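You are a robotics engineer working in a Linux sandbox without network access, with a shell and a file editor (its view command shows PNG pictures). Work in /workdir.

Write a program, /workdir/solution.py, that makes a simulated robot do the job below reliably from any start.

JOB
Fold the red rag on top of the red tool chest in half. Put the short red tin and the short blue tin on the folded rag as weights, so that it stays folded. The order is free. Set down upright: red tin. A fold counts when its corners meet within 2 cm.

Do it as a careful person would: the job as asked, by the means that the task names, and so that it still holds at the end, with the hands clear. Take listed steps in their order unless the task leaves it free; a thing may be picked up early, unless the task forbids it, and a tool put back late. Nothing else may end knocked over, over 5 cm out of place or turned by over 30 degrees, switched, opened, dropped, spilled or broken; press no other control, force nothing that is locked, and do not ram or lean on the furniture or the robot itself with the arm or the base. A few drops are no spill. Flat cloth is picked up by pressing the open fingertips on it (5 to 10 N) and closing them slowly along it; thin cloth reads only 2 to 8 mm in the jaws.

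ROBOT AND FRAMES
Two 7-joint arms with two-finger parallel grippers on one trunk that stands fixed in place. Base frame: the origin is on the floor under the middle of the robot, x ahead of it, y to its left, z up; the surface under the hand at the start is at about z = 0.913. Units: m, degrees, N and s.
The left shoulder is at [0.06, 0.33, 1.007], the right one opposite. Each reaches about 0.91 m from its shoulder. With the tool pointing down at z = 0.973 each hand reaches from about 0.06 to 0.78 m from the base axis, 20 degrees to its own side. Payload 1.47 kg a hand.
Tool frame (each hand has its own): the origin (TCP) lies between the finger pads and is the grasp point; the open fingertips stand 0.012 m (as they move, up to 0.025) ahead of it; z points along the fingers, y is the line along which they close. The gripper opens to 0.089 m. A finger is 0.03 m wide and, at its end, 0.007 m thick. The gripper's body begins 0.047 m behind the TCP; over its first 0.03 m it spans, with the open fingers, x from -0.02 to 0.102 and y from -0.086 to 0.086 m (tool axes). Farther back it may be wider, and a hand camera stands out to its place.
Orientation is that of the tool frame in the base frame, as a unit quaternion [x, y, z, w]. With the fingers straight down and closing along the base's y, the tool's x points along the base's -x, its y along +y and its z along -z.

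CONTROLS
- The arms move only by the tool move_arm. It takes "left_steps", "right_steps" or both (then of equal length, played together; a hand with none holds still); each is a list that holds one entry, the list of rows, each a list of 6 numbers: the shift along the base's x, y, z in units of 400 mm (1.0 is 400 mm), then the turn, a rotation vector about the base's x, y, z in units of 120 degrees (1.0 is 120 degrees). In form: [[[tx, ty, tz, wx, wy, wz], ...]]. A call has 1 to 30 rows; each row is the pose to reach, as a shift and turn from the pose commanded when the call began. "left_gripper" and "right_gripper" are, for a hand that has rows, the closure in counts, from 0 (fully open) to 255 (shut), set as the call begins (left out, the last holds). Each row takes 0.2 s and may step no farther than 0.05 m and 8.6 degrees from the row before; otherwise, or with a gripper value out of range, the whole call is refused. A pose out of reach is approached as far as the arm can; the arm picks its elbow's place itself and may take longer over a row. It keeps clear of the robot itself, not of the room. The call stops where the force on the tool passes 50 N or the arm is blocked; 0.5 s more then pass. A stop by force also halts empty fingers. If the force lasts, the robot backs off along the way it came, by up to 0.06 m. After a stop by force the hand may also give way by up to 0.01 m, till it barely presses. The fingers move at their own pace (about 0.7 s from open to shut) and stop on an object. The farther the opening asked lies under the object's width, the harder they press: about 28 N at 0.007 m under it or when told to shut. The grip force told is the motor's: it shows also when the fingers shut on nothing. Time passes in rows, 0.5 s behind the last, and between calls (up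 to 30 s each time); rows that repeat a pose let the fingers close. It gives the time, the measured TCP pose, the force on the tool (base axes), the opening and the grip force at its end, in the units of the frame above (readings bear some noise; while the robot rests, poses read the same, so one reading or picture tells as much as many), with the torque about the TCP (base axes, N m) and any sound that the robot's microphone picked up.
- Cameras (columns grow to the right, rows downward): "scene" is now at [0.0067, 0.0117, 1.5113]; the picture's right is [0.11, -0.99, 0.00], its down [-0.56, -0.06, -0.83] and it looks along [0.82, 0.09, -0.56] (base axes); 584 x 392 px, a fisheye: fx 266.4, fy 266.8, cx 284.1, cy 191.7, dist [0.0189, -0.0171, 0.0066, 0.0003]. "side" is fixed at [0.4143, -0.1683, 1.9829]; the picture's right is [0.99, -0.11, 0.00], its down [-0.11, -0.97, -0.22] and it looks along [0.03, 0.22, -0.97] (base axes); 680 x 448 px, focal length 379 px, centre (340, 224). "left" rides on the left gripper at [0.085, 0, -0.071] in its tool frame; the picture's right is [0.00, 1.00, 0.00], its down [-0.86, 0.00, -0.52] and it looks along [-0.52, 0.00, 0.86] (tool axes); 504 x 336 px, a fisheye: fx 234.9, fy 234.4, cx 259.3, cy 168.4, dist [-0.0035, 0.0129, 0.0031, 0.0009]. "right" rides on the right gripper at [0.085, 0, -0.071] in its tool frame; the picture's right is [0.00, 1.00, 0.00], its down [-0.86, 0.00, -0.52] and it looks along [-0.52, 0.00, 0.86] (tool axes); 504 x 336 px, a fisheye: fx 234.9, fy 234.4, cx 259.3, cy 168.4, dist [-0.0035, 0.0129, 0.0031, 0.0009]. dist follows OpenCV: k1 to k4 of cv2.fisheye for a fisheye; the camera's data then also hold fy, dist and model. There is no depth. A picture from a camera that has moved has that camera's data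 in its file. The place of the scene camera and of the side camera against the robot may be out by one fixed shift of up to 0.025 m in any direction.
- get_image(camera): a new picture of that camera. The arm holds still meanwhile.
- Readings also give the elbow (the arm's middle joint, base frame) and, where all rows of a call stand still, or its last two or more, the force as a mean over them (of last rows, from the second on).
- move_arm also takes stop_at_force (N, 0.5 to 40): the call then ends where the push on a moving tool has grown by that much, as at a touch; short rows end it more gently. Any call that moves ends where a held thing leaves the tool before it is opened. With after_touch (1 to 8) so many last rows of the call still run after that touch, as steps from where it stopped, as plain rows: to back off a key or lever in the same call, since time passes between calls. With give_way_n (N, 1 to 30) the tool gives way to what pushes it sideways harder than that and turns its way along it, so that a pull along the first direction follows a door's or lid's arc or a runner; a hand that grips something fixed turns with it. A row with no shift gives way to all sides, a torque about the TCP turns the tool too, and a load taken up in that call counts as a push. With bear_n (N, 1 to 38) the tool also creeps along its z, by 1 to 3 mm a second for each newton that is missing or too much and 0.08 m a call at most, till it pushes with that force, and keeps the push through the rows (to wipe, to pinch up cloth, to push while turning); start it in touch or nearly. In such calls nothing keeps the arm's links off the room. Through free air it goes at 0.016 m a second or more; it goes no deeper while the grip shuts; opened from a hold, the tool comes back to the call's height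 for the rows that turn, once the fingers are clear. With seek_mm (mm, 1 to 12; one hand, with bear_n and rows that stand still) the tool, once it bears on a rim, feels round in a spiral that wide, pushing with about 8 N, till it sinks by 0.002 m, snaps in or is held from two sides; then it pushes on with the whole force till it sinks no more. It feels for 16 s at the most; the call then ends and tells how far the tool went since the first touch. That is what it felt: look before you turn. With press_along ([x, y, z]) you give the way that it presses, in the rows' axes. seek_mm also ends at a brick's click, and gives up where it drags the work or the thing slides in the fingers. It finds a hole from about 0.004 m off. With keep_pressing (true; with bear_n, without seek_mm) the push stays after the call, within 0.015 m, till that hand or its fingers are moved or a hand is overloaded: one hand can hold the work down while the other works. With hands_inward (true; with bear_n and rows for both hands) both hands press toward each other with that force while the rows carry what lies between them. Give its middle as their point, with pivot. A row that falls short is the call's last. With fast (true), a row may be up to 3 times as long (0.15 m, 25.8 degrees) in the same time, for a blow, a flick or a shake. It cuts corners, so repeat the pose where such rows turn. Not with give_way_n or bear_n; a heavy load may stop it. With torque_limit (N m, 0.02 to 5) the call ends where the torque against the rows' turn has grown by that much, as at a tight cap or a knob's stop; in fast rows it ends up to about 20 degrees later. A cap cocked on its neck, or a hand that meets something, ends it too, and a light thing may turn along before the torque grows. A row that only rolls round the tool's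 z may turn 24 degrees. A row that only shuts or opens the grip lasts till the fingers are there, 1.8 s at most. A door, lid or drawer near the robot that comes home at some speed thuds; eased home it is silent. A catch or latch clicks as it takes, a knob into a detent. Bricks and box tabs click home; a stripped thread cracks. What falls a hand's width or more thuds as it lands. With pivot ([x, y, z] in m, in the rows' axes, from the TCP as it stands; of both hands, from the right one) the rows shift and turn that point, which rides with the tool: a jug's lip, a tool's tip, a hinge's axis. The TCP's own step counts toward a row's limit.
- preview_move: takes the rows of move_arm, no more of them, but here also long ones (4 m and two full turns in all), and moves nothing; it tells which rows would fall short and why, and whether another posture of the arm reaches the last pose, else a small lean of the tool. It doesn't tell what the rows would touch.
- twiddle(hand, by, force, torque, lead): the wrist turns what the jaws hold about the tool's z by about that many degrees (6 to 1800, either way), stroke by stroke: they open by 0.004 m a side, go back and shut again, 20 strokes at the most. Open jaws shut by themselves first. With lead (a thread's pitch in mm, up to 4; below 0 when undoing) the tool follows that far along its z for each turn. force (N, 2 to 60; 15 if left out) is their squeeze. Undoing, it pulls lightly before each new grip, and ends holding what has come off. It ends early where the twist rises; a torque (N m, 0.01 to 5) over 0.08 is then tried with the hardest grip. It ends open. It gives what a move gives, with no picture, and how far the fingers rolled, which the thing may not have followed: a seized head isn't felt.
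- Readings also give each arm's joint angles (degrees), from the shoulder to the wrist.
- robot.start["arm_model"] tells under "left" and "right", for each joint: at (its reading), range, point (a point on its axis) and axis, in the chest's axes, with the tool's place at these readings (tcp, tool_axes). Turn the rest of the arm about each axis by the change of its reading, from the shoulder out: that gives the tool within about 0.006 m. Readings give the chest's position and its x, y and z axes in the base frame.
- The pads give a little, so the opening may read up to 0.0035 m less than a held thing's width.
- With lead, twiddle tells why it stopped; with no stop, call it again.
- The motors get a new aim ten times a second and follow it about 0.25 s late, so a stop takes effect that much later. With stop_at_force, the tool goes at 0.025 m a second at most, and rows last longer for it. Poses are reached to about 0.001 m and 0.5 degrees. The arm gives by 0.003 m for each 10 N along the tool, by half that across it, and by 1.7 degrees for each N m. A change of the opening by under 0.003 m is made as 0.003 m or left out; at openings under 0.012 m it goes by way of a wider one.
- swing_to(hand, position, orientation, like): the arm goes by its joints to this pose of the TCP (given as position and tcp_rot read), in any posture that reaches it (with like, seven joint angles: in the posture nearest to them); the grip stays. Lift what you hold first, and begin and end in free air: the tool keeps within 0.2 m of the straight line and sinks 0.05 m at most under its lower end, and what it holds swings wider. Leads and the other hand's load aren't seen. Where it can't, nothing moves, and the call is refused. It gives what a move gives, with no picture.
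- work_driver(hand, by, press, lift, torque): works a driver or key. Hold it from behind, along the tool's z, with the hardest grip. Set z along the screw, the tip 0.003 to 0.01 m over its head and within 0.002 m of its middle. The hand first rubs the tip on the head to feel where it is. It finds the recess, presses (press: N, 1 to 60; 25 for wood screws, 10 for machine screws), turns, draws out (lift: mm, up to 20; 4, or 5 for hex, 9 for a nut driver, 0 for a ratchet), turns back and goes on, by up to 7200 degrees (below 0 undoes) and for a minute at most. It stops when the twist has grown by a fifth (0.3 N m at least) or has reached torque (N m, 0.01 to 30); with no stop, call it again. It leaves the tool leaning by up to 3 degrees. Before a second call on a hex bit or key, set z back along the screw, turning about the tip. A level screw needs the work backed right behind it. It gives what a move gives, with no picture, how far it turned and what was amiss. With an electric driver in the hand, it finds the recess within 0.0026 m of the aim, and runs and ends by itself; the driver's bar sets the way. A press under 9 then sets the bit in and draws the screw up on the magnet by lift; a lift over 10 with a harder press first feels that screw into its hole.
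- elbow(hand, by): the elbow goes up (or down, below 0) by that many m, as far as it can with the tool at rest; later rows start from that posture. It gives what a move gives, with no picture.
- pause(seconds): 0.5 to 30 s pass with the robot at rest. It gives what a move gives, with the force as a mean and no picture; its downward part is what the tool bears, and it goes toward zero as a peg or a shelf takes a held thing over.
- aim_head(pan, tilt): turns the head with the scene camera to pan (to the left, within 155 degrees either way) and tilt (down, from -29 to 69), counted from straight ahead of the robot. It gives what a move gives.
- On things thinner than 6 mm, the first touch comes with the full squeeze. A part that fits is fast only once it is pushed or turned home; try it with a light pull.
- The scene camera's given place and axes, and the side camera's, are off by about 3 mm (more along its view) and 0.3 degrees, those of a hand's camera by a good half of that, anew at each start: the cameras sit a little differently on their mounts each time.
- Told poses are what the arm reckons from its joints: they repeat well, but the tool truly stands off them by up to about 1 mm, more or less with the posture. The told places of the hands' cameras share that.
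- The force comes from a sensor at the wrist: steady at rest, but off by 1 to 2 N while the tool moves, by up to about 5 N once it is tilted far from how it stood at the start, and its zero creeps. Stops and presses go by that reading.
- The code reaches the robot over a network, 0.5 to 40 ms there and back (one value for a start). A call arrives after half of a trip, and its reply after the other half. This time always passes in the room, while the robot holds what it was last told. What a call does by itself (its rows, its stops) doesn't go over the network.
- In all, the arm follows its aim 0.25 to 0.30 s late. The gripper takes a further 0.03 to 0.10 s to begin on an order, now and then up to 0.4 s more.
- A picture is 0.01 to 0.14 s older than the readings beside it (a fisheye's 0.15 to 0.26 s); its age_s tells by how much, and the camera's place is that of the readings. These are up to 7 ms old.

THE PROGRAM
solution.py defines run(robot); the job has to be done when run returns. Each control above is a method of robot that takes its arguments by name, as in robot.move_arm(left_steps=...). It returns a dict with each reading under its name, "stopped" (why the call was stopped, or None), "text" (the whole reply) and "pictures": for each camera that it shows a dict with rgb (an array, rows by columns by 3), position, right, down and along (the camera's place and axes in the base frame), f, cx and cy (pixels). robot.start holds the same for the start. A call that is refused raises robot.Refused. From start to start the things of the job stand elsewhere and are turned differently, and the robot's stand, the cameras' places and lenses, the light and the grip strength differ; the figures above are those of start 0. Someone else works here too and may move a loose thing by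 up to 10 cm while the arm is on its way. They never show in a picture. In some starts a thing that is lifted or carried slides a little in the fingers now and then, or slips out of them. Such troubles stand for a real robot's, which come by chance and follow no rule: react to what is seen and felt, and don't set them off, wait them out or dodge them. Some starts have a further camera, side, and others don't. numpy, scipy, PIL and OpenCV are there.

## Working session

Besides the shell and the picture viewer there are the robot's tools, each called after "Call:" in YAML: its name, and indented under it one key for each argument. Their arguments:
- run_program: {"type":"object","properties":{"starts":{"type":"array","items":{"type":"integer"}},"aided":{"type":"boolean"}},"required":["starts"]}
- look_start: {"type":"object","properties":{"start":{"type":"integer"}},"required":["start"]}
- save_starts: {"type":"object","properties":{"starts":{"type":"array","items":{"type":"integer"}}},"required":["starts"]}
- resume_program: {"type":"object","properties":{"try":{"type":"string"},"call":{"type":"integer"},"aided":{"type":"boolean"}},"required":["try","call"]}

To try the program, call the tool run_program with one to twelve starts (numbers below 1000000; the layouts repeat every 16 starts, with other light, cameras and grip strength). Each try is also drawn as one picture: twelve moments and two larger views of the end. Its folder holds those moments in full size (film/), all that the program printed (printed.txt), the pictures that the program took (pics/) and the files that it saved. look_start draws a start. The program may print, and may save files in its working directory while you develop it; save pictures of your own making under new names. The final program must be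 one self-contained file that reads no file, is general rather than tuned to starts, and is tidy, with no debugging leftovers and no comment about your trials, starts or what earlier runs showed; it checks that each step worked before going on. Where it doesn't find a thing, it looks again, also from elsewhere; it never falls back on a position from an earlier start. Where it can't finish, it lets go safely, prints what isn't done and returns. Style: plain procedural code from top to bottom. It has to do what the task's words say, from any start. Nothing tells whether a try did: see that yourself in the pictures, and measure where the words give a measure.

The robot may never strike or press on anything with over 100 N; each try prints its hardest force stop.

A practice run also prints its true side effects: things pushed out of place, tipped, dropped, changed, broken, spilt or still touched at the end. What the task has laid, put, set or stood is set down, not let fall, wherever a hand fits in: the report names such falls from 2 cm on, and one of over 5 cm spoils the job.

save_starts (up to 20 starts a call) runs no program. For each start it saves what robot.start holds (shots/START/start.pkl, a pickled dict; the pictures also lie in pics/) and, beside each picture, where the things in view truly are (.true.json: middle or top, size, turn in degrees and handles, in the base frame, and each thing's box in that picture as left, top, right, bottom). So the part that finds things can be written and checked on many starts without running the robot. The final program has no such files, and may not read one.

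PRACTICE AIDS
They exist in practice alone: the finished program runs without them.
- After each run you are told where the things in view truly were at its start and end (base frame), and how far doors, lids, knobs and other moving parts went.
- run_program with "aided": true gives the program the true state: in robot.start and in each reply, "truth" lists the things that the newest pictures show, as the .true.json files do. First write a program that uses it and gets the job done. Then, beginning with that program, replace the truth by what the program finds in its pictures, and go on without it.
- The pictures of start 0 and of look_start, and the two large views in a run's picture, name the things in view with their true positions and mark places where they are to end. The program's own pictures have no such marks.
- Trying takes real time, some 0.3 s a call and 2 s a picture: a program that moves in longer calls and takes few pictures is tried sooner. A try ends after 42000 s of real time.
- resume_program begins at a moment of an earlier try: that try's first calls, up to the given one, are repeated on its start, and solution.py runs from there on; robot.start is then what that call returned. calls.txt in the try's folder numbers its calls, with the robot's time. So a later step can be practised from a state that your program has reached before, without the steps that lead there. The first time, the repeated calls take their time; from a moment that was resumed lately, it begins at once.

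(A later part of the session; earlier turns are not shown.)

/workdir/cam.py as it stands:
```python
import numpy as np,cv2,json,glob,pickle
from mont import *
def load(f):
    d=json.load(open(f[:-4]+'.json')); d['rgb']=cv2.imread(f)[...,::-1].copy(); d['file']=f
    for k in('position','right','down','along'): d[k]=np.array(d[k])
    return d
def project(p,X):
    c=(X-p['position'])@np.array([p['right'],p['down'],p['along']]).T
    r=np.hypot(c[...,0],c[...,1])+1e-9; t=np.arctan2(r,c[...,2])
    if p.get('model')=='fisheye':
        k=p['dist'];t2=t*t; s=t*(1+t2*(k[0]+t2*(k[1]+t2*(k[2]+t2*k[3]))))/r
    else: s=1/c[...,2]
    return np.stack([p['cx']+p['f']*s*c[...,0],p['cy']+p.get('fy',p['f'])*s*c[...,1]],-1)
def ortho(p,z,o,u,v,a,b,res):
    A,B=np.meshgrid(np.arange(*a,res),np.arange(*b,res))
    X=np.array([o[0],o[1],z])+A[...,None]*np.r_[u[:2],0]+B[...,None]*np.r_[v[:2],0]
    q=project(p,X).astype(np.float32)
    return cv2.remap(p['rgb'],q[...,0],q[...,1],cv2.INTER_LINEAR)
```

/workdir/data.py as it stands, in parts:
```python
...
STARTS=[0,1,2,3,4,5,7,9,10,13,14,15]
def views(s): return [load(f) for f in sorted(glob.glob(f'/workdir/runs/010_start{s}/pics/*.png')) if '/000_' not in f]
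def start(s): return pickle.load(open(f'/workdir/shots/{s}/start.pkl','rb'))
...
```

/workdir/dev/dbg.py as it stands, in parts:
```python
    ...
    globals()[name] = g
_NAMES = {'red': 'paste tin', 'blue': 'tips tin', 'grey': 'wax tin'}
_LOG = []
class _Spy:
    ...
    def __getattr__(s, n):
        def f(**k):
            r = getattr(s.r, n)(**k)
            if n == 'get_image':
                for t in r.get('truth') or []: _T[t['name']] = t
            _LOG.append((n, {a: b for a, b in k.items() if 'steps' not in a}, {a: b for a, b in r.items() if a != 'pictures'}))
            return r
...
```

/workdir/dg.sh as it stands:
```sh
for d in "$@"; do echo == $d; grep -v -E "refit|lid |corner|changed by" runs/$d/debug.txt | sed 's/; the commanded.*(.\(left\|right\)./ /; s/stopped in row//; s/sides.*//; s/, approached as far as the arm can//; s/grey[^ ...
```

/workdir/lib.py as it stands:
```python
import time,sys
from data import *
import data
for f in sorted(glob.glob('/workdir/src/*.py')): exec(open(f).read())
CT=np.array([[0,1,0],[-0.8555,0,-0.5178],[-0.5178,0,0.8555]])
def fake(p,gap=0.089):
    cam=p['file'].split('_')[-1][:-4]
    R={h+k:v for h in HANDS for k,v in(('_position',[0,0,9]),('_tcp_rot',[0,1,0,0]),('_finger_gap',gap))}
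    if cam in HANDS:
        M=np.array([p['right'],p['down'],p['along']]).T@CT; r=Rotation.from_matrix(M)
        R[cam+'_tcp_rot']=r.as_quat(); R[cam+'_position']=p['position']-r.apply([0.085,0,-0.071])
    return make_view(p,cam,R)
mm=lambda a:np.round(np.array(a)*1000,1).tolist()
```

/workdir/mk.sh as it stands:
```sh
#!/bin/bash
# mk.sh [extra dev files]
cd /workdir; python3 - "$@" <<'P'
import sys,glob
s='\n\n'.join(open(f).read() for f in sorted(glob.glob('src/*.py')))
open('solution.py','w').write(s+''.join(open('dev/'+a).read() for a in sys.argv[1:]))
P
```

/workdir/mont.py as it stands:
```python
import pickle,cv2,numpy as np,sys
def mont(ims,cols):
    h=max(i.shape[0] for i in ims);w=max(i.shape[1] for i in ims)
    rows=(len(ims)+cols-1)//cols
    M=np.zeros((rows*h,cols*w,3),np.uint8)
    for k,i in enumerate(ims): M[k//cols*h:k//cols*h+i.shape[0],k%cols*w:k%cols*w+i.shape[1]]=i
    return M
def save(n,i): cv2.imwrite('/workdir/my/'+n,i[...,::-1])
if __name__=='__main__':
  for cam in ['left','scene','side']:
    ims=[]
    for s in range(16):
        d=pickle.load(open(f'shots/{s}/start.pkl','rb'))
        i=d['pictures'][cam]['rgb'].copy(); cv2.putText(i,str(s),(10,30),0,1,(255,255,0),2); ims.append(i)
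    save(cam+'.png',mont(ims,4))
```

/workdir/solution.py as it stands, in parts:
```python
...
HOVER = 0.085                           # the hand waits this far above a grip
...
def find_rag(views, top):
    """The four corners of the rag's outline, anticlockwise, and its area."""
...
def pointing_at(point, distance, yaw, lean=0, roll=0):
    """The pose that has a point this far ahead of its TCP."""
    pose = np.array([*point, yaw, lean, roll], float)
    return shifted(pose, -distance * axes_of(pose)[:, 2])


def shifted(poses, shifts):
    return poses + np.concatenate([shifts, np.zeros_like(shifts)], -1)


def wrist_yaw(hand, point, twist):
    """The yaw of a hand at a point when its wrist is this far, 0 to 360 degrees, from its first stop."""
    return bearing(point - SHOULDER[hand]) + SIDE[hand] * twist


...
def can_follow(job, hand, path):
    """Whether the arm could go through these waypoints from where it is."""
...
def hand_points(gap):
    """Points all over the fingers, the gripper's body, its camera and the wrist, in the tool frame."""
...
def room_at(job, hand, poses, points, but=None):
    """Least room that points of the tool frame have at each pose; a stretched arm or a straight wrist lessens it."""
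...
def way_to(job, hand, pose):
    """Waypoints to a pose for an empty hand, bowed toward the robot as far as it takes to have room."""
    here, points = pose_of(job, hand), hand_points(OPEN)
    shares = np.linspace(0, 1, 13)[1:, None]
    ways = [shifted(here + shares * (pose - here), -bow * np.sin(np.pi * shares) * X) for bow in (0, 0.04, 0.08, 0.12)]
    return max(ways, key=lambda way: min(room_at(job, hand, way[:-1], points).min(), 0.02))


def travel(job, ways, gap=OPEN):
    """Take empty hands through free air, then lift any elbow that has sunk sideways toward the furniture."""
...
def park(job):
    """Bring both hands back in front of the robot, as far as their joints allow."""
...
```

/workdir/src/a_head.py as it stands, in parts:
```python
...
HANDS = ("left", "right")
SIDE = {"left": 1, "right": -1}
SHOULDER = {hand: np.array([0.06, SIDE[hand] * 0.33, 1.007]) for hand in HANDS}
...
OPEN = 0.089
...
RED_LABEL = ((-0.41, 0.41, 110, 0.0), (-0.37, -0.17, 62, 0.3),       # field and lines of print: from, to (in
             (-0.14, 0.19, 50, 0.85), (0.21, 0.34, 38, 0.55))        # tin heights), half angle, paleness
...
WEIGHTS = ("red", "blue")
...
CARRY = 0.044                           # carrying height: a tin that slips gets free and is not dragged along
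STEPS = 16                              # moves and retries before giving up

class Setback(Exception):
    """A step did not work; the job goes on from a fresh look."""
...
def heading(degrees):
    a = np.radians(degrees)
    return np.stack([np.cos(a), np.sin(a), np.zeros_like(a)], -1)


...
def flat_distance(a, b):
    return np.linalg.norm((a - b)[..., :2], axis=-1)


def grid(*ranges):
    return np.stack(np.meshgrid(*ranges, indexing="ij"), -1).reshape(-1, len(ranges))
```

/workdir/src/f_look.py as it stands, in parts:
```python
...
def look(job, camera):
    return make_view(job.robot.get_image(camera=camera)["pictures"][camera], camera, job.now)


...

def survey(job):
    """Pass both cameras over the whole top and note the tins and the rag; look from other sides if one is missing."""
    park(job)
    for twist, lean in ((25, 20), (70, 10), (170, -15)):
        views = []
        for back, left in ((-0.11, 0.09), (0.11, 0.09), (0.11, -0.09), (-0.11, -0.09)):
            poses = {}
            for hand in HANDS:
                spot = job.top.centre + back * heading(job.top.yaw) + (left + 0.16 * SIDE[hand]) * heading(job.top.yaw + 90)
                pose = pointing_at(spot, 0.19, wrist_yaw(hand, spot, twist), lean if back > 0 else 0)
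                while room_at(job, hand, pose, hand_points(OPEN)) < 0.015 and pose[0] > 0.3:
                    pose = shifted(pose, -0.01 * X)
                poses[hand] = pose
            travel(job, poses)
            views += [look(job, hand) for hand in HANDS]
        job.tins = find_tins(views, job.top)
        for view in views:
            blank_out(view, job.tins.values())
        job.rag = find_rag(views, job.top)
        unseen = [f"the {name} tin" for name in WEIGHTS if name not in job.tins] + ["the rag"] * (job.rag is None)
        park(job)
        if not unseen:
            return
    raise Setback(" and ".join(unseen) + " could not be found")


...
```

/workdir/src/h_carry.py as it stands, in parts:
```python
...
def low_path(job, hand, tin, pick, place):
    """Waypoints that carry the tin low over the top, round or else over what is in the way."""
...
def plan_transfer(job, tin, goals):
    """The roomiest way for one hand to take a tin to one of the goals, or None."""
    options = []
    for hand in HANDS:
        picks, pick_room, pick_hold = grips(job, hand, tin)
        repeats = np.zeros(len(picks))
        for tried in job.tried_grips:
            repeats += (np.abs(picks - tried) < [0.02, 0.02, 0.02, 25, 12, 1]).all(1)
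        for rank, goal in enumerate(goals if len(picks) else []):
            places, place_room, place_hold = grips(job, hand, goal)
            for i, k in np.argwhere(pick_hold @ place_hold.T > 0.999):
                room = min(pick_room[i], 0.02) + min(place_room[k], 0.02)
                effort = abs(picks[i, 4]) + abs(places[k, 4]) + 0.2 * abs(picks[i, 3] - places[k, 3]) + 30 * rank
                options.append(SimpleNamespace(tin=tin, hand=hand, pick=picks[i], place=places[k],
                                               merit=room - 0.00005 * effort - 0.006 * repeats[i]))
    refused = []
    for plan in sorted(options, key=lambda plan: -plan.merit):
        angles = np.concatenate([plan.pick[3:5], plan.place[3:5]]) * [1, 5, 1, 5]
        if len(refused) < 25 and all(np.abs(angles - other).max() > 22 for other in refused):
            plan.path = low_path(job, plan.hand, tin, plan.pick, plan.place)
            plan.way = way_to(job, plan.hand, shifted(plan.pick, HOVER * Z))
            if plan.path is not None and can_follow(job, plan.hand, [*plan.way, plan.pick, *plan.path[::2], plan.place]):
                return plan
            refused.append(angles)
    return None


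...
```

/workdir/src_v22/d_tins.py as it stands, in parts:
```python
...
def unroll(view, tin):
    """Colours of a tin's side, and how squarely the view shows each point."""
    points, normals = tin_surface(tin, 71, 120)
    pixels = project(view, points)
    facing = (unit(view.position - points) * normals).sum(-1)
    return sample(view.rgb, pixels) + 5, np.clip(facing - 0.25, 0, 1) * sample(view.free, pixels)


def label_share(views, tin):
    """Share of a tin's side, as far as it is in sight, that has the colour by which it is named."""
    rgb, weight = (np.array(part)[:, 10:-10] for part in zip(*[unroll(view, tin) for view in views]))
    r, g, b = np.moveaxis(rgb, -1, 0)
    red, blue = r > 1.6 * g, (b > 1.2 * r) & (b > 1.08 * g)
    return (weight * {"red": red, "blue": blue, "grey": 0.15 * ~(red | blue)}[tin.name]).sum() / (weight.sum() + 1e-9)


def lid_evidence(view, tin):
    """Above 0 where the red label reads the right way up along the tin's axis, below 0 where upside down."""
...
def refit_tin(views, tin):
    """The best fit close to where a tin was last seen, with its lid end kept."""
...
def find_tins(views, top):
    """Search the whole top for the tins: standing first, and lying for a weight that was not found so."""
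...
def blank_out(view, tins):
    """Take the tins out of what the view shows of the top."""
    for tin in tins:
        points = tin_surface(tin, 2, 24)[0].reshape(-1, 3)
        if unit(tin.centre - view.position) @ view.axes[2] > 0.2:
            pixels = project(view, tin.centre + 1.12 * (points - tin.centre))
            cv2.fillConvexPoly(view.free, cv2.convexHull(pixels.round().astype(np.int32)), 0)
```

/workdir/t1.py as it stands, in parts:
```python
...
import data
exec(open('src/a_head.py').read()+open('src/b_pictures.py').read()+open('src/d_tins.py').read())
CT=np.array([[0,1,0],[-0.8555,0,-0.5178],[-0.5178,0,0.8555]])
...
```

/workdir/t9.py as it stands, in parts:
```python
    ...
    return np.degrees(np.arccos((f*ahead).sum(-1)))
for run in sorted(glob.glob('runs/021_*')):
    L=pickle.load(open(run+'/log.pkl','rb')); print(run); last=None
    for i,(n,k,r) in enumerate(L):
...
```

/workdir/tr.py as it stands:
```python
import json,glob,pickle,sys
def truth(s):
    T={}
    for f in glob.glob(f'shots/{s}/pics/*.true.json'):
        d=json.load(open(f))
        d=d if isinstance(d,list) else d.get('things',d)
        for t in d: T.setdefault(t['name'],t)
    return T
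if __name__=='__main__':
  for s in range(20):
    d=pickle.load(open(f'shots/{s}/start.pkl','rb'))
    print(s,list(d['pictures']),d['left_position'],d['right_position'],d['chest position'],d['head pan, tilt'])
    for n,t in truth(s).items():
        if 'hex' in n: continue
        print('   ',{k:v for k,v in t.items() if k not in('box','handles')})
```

View /workdir/my/lid9.png

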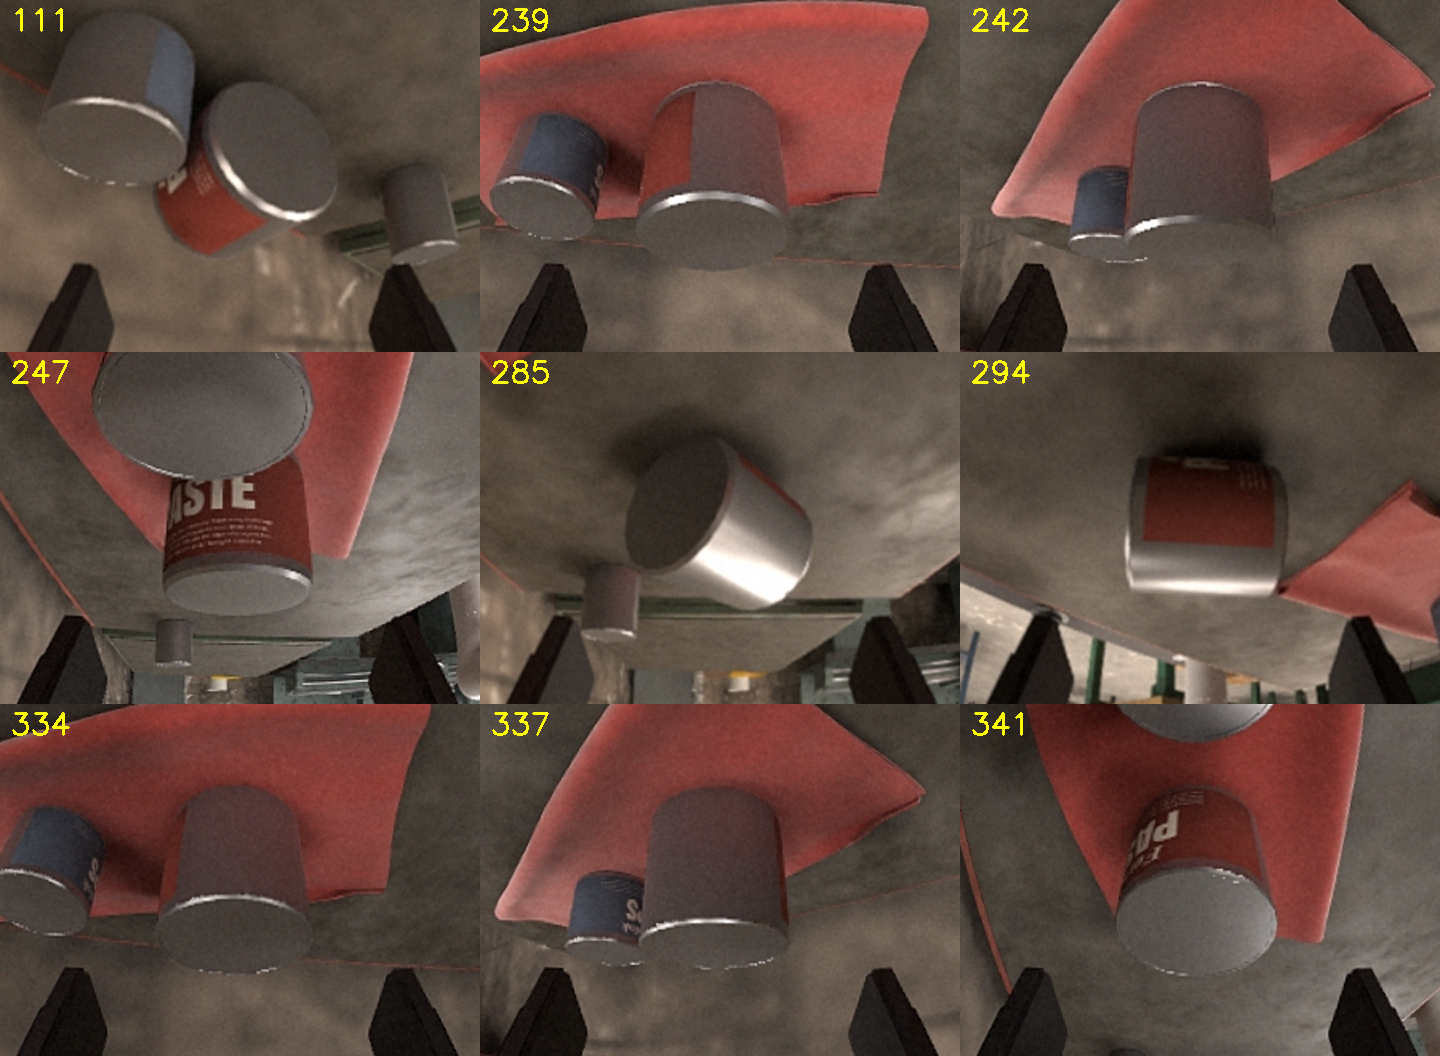

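```bash
cd /workdir && cat data.py && cat > t10.py <<'E'
exec(open("lib.py").read())
import pickle
D=[]
for run in sorted(glob.glob('runs/021_*'))+['runs/024_start307','runs/019_start211']:
    L=pickle.load(open(run+'/log.pkl','rb'))
    files=[f for f in sorted(glob.glob(run+'/pics/*.png')) if '/000_' not in f]
    calls=[i+1 for i,l in enumerate(L) if l[0]=='get_image']
    if len(files)!=len(calls): print(run,len(files),len(calls))
    grp=0
    for line in open(run+'/debug.txt'):
        w=line.split()
        if w[1]=='survey': grp+=1
        if w[1]!='lid': continue
        c=int(w[0]); 
        if calls.index(c)>=len(files): continue
        f=files[calls.index(c)]
        t=[t for t in L[c-1][2]['truth'] if t['name']=='paste tin']
        if not t: continue
        t=t[0]; ly=45<t['tilt']<135
        tin=SimpleNamespace(name='red',radius=.034,height=.07,lying=ly,centre=np.array(t['centre']),axis=heading(t['yaw']-90.) if ly else Z*np.sign(90-t['tilt']))
        p=json.load(open(f[:-4]+'.json')); p['rgb']=cv2.imread(f)[...,::-1]; p['file']=f
        if 'position' not in p: print(p.keys())
        v=fake(p); fit=refit_tin([v],tin)
        D.append((run[5:],grp,f,v,fit))
pickle.dump(D,open('/tmp/lids.pkl','wb')); print(len(D))
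E
python3 t10.py
```

```text
from cam import *
import tr
STARTS=[0,1,2,3,4,5,7,9,10,13,14,15]
def views(s): return [load(f) for f in sorted(glob.glob(f'/workdir/runs/010_start{s}/pics/*.png')) if '/000_' not in f]
def start(s): return pickle.load(open(f'/workdir/shots/{s}/start.pkl','rb'))
def truth(s):
    T=tr.truth(s)
    if s%16==4: T['wax tin']={'centre':[0.648,0.43,0.943],'size':[.048,.048,.06],'yaw':180,'tilt':0}
    return T
157
```

```bash
cd /workdir && cat > t11.py <<'E'
exec(open("lib.py").read())
import pickle
from mont import *
D=pickle.load(open('/tmp/lids.pkl','rb'))
def ev(view, tin):
    rgb, weight = unroll(view, tin)
    if weight.sum() < 100: return 0,0,0
    weight /= weight.sum()
    paleness = np.clip(rgb[..., 1] / rgb[..., 0], 0, 1)
    paleness -= (weight * paleness).sum()
    heights, angles = np.linspace(-0.5, 0.5, 71)[:, None], np.abs(np.arange(-180, 180, 3))
    label = np.ones_like(weight)
    for low, high, half_angle, value in RED_LABEL:
        label[(heights > low) & (heights < high) & (angles < half_angle)] = value
    label = ndimage.gaussian_filter(label, 1.2)
    def best_match(pattern):
        trials = np.array([np.roll(pattern, shift, (0, 1)) for shift in grid(range(-5, 6), range(120))])
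        trials -= (weight * trials).sum((1, 2), keepdims=True)
        spread = np.sqrt((weight * trials ** 2).sum((1, 2)) * (weight * paleness ** 2).sum())
        return ((weight * trials * paleness).sum((1, 2)) / (spread + 0.01)).max()
    return best_match(label),best_match(label[::-1]),label_share([view],tin)
rows=[]
for run,g,f,v,t in D:
    a,b,s=ev(v,t); rows.append((s,a-b,max(a,b),t.lying,run,g,f[-14:],v,t))
rows.sort(key=lambda r:r[0])
print(' | '.join(f"{r[0]:.2f} {r[1]*1000:.0f} {r[2]:.2f}{'~'*int(r[3])}" for r in rows))
ims=[]
for r in rows[-80::2]:
    rgb,w=unroll(r[7],r[8]); k=60-w.sum(0).argmax()
    i=np.roll(rgb*(w>0)[...,None],k,1)[::-1,35:85]; i=np.clip(i*1.3,0,255).astype(np.uint8); i=cv2.resize(i,None,fx=3.5,fy=2).copy(); cv2.putText(i,f'{r[1]*1000:.0f}',(0,15),0,.5,(255,255,0),1); ims.append(i)
save('lid10.png',mont(ims,8))
E
python3 t11.py
```

```text
0.00 5 0.28~ | 0.00 1 0.56~ | 0.00 -0 0.35~ | 0.00 -7 0.23~ | 0.00 -7 0.22~ | 0.00 0 0.39~ | 0.00 -5 0.37~ | 0.00 -0 0.36~ | 0.00 0 0.14~ | 0.00 -6 0.32 | 0.00 0 0.05~ | 0.00 0 0.07~ | 0.00 0 0.05~ | 0.00 0 0.01~ | 0.00 -0 0.30~ | 0.00 0 0.16~ | 0.00 0 0.52~ | 0.00 0 0.00~ | 0.00 -3 0.30~ | 0.00 1 0.55~ | 0.00 0 0.18~ | 0.00 -8 0.23~ | 0.00 -10 0.23~ | 0.00 0 0.18~ | 0.00 0 0.00~ | 0.00 3 0.50~ | 0.00 0 0.00~ | 0.00 -0 0.22~ | 0.00 -1 0.25~ | 0.00 -0 0.26~ | 0.00 4 0.38 | 0.00 0 0.38~ | 0.00 0 0.00~ | 0.00 4 0.25~ | 0.00 5 0.23~ | 0.00 0 0.57~ | 0.00 0 0.00~ | 0.00 3 0.18~ | 0.00 -0 0.60~ | 0.00 -0 0.46~ | 0.00 0 0.00~ | 0.00 1 0.21~ | 0.00 -2 0.59~ | 0.00 -0 0.46~ | 0.00 0 0.00~ | 0.00 0 0.22~ | 0.00 -2 0.58~ | 0.00 -0 0.46~ | 0.00 0 0.00~ | 0.00 6 0.20~ | 0.00 -2 0.59~ | 0.00 -0 0.44~ | 0.00 0 0.00~ | 0.00 1 0.17~ | 0.00 -0 0.59~ | 0.00 -0 0.47~ | 0.00 -2 0.24~ | 0.00 2 0.50~ | 0.00 -4 0.22~ | 0.00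 0 0.24~ | 0.00 -3 0.23~ | 0.00 0 0.23~ | 0.00 -5 0.34~ | 0.00 -15 0.24~ | 0.00 1 0.41~ | 0.01 6 0.25~ | 0.01 -10 0.26~ | 0.01 -13 0.33 | 0.01 -2 0.25~ | 0.01 0 0.31~ | 0.01 0 0.31~ | 0.01 0 0.34~ | 0.02 0 0.47~ | 0.02 0 0.46~ | 0.02 -0 0.28 | 0.02 0 0.45~ | 0.03 0 0.47~ | 0.04 0 0.57~ | 0.05 0 0.63~ | 0.06 0 0.70~ | 0.07 0 0.67~ | 0.08 0 0.73~ | 0.10 12 0.75~ | 0.11 0 0.57 | 0.12 0 0.76~ | 0.12 1 0.84~ | 0.13 87 0.71~ | 0.14 0 0.77~ | 0.14 0 0.77~ | 0.19 2 0.79~ | 0.23 64 0.72~ | 0.26 -0 0.82~ | 0.28 -0 0.66 | 0.28 85 0.73~ | 0.30 0 0.63 | 0.31 -0 0.84~ | 0.32 -0 0.84~ | 0.32 -0 0.84~ | 0.33 0 0.84~ | 0.36 199 0.47 | 0.41 1 0.88~ | 0.42 182 0.54 | 0.45 82 0.47 | 0.45 3 0.80~ | 0.47 211 0.40 | 0.56 3 0.79 | 0.56 2 0.88~ | 0.61 5 0.78 | 0.62 3 0.87~ | 0.62 7 0.89~ | 0.67 82 0.72~ | 0.67 8 0.87~ | 0.70 1 0.89~ | 0.70 -75 0.75~ | 0.71 21 0.86~ | 0.71 42 0.83~ | 0.71 0 0.83~ | 0.74 71 0.72~ | 0.74 61 0.76~ | 0.75 44 0.76~ | 0.76 22 0.74~ | 0.76 48 0.77~ | 0.76 28 0.76~ | 0.76 75 0.77~ | 0.78 42 0.76~ | 0.78 44 0.76~ | 0.78 43 0.76~ | 0.78 9 0.80~ | 0.80 32 0.84~ | 0.80 46 0.84~ | 0.81 67 0.64 | 0.82 34 0.83~ | 0.82 27 0.82~ | 0.83 21 0.81~ | 0.83 33 0.80~ | 0.83 37 0.83~ | 0.84 33 0.84~ | 0.85 28 0.77~ | 0.85 30 0.75~ | 0.85 30 0.77~ | 0.86 37 0.77~ | 0.86 32 0.75~ | 0.86 15 0.69~ | 0.87 32 0.41 | 0.89 39 0.81~ | 0.89 24 0.79~ | 0.89 46 0.81~ | 0.90 36 0.82~ | 0.90 31 0.79~ | 0.90 25 0.78~ | 0.91 29 0.78~ | 0.91 35 0.81~ | 0.92 32 0.80~ | 0.92 30 0.78~ | 0.92 22 0.70~ | 0.93 26 0.72~ | 0.93 19 0.64~
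```

View /workdir/my/lid10.png

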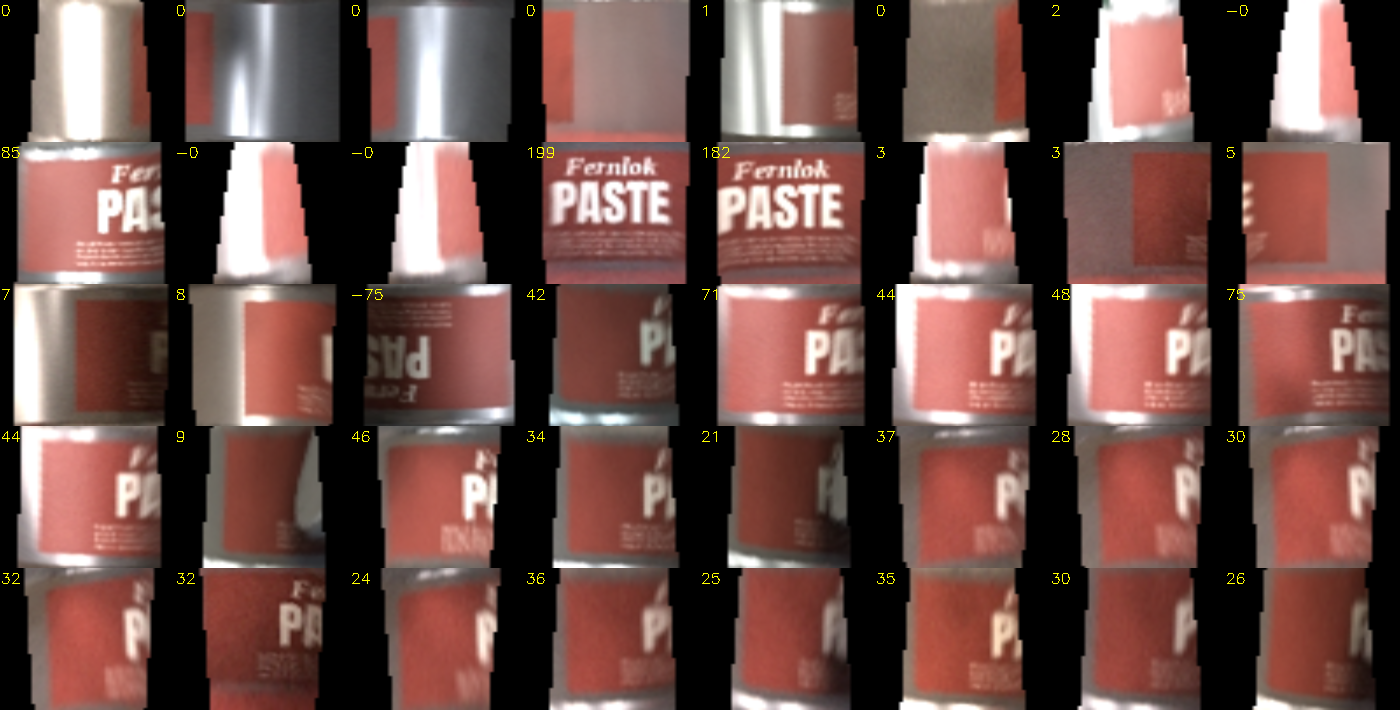

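```bash
cd /workdir && python3 - <<'E'
def sub(f,a,b):
    s=open(f).read(); assert s.count(a)==1,(f,a); open(f,'w').write(s.replace(a,b))
sub('src/d_tins.py','    if weight.sum() < 100:\n','    if weight.sum() < 100 or label_share([view], tin) < 0.08:\n')
sub('src/a_head.py','STEPS = 16 ','STEPS = 30 ')
s=open('src/f_look.py').read()
s=s[:s.index('def survey(job):')]+'''def survey_pose(job, hand, back, left, twist, lean):
    """A pose for looking at one spot of the hand's half of the top, drawn back from the wall where that is near."""
    spot = job.top.centre + back * heading(job.top.yaw) + (left + 0.16 * SIDE[hand]) * heading(job.top.yaw + 90)
    pose = pointing_at(spot, 0.19, wrist_yaw(hand, spot, twist), lean if back > 0 else 0)
    while room_at(job, hand, pose, hand_points(OPEN)) < 0.015 and pose[0] > 0.3:
        pose = shifted(pose, -0.01 * X)
    return pose


def survey(job):
    """Pass both cameras over the whole top and note the tins and the rag; look from other sides if one is missing."""
    park(job)
    for twist, lean in ((25, 20), (70, 10), (170, -15)):
        views = []
        for back, left in ((-0.11, 0.09), (0.11, 0.09), (0.11, -0.09), (-0.11, -0.09)):
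            travel(job, {hand: survey_pose(job, hand, back, left, twist, lean) for hand in HANDS})
            views += [look(job, hand) for hand in HANDS]
        job.tins = find_tins(views, job.top)
        for view in views:
            blank_out(view, job.tins.values())
        job.rag = find_rag(views, job.top)
        unseen = [f"the {name} tin" for name in WEIGHTS if name not in job.tins] + ["the rag"] * (job.rag is None)
        park(job)
        if not unseen:
            return
    raise Setback(" and ".join(unseen) + " could not be found")


def look_at_tin(job, hand, tin, yaw):
    """A slanting view of a tin from one side, or None where the hand cannot get there."""
    for lean in (35, 25, 15):
        way = way_to(job, hand, pointing_at(tin.centre, 0.10, yaw, lean))
        if room_at(job, hand, way, hand_points(OPEN)).min() > 0.01 and can_follow(job, hand, way):
            travel(job, {hand: way})
            return look(job, hand)
    return None


def find_lid_end(job, tin):
    """Look at the red tin's label from all round until its print tells which end is the lid."""
    evidence = 0
    for hand in sorted(HANDS, key=lambda hand: flat_distance(SHOULDER[hand], tin.centre)):
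        for yaw in wrist_yaw(hand, tin.centre, np.arange(20, 350, 45)):
            view = look_at_tin(job, hand, tin, yaw) if abs(evidence) < 0.02 else None
            if view:
                evidence += lid_evidence(view, refit_tin([view], tin))
        park(job)
    if evidence < -0.002:
        tin.axis = -tin.axis
'''
open('src/f_look.py','w').write(s)
E
./mk.sh && awk 'length>120{print FILENAME":"FNR": "length}' src/*.py; python3 -m pyflakes solution.py 2>&1 | head
```

```text
src/h_carry.py:95: 121
python3.13: No module named pyflakes
```

```bash
cd /workdir && python3 - <<'E'
def sub(f,a,b):
    s=open(f).read(); assert s.count(a)==1,(f,a); open(f,'w').write(s.replace(a,b))
sub('src/h_carry.py','''            plan.path = low_path(job, plan.hand, tin, plan.pick, plan.place)
            plan.way = way_to(job, plan.hand, shifted(plan.pick, HOVER * Z))
            if plan.path is not None and can_follow(job, plan.hand, [*plan.way, plan.pick, *plan.path[::2], plan.place]):
                return plan
''','''            way = way_to(job, plan.hand, shifted(plan.pick, HOVER * Z))
            path = low_path(job, plan.hand, tin, plan.pick, plan.place)
            if path is not None and can_follow(job, plan.hand, [*way, plan.pick, *path[::2], plan.place]):
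                return SimpleNamespace(**vars(plan), way=way, path=path)
''')
E
./mk.sh && python3 -c "import solution" && wc solution.py
```

```text
  921  5785 45340 solution.py
```

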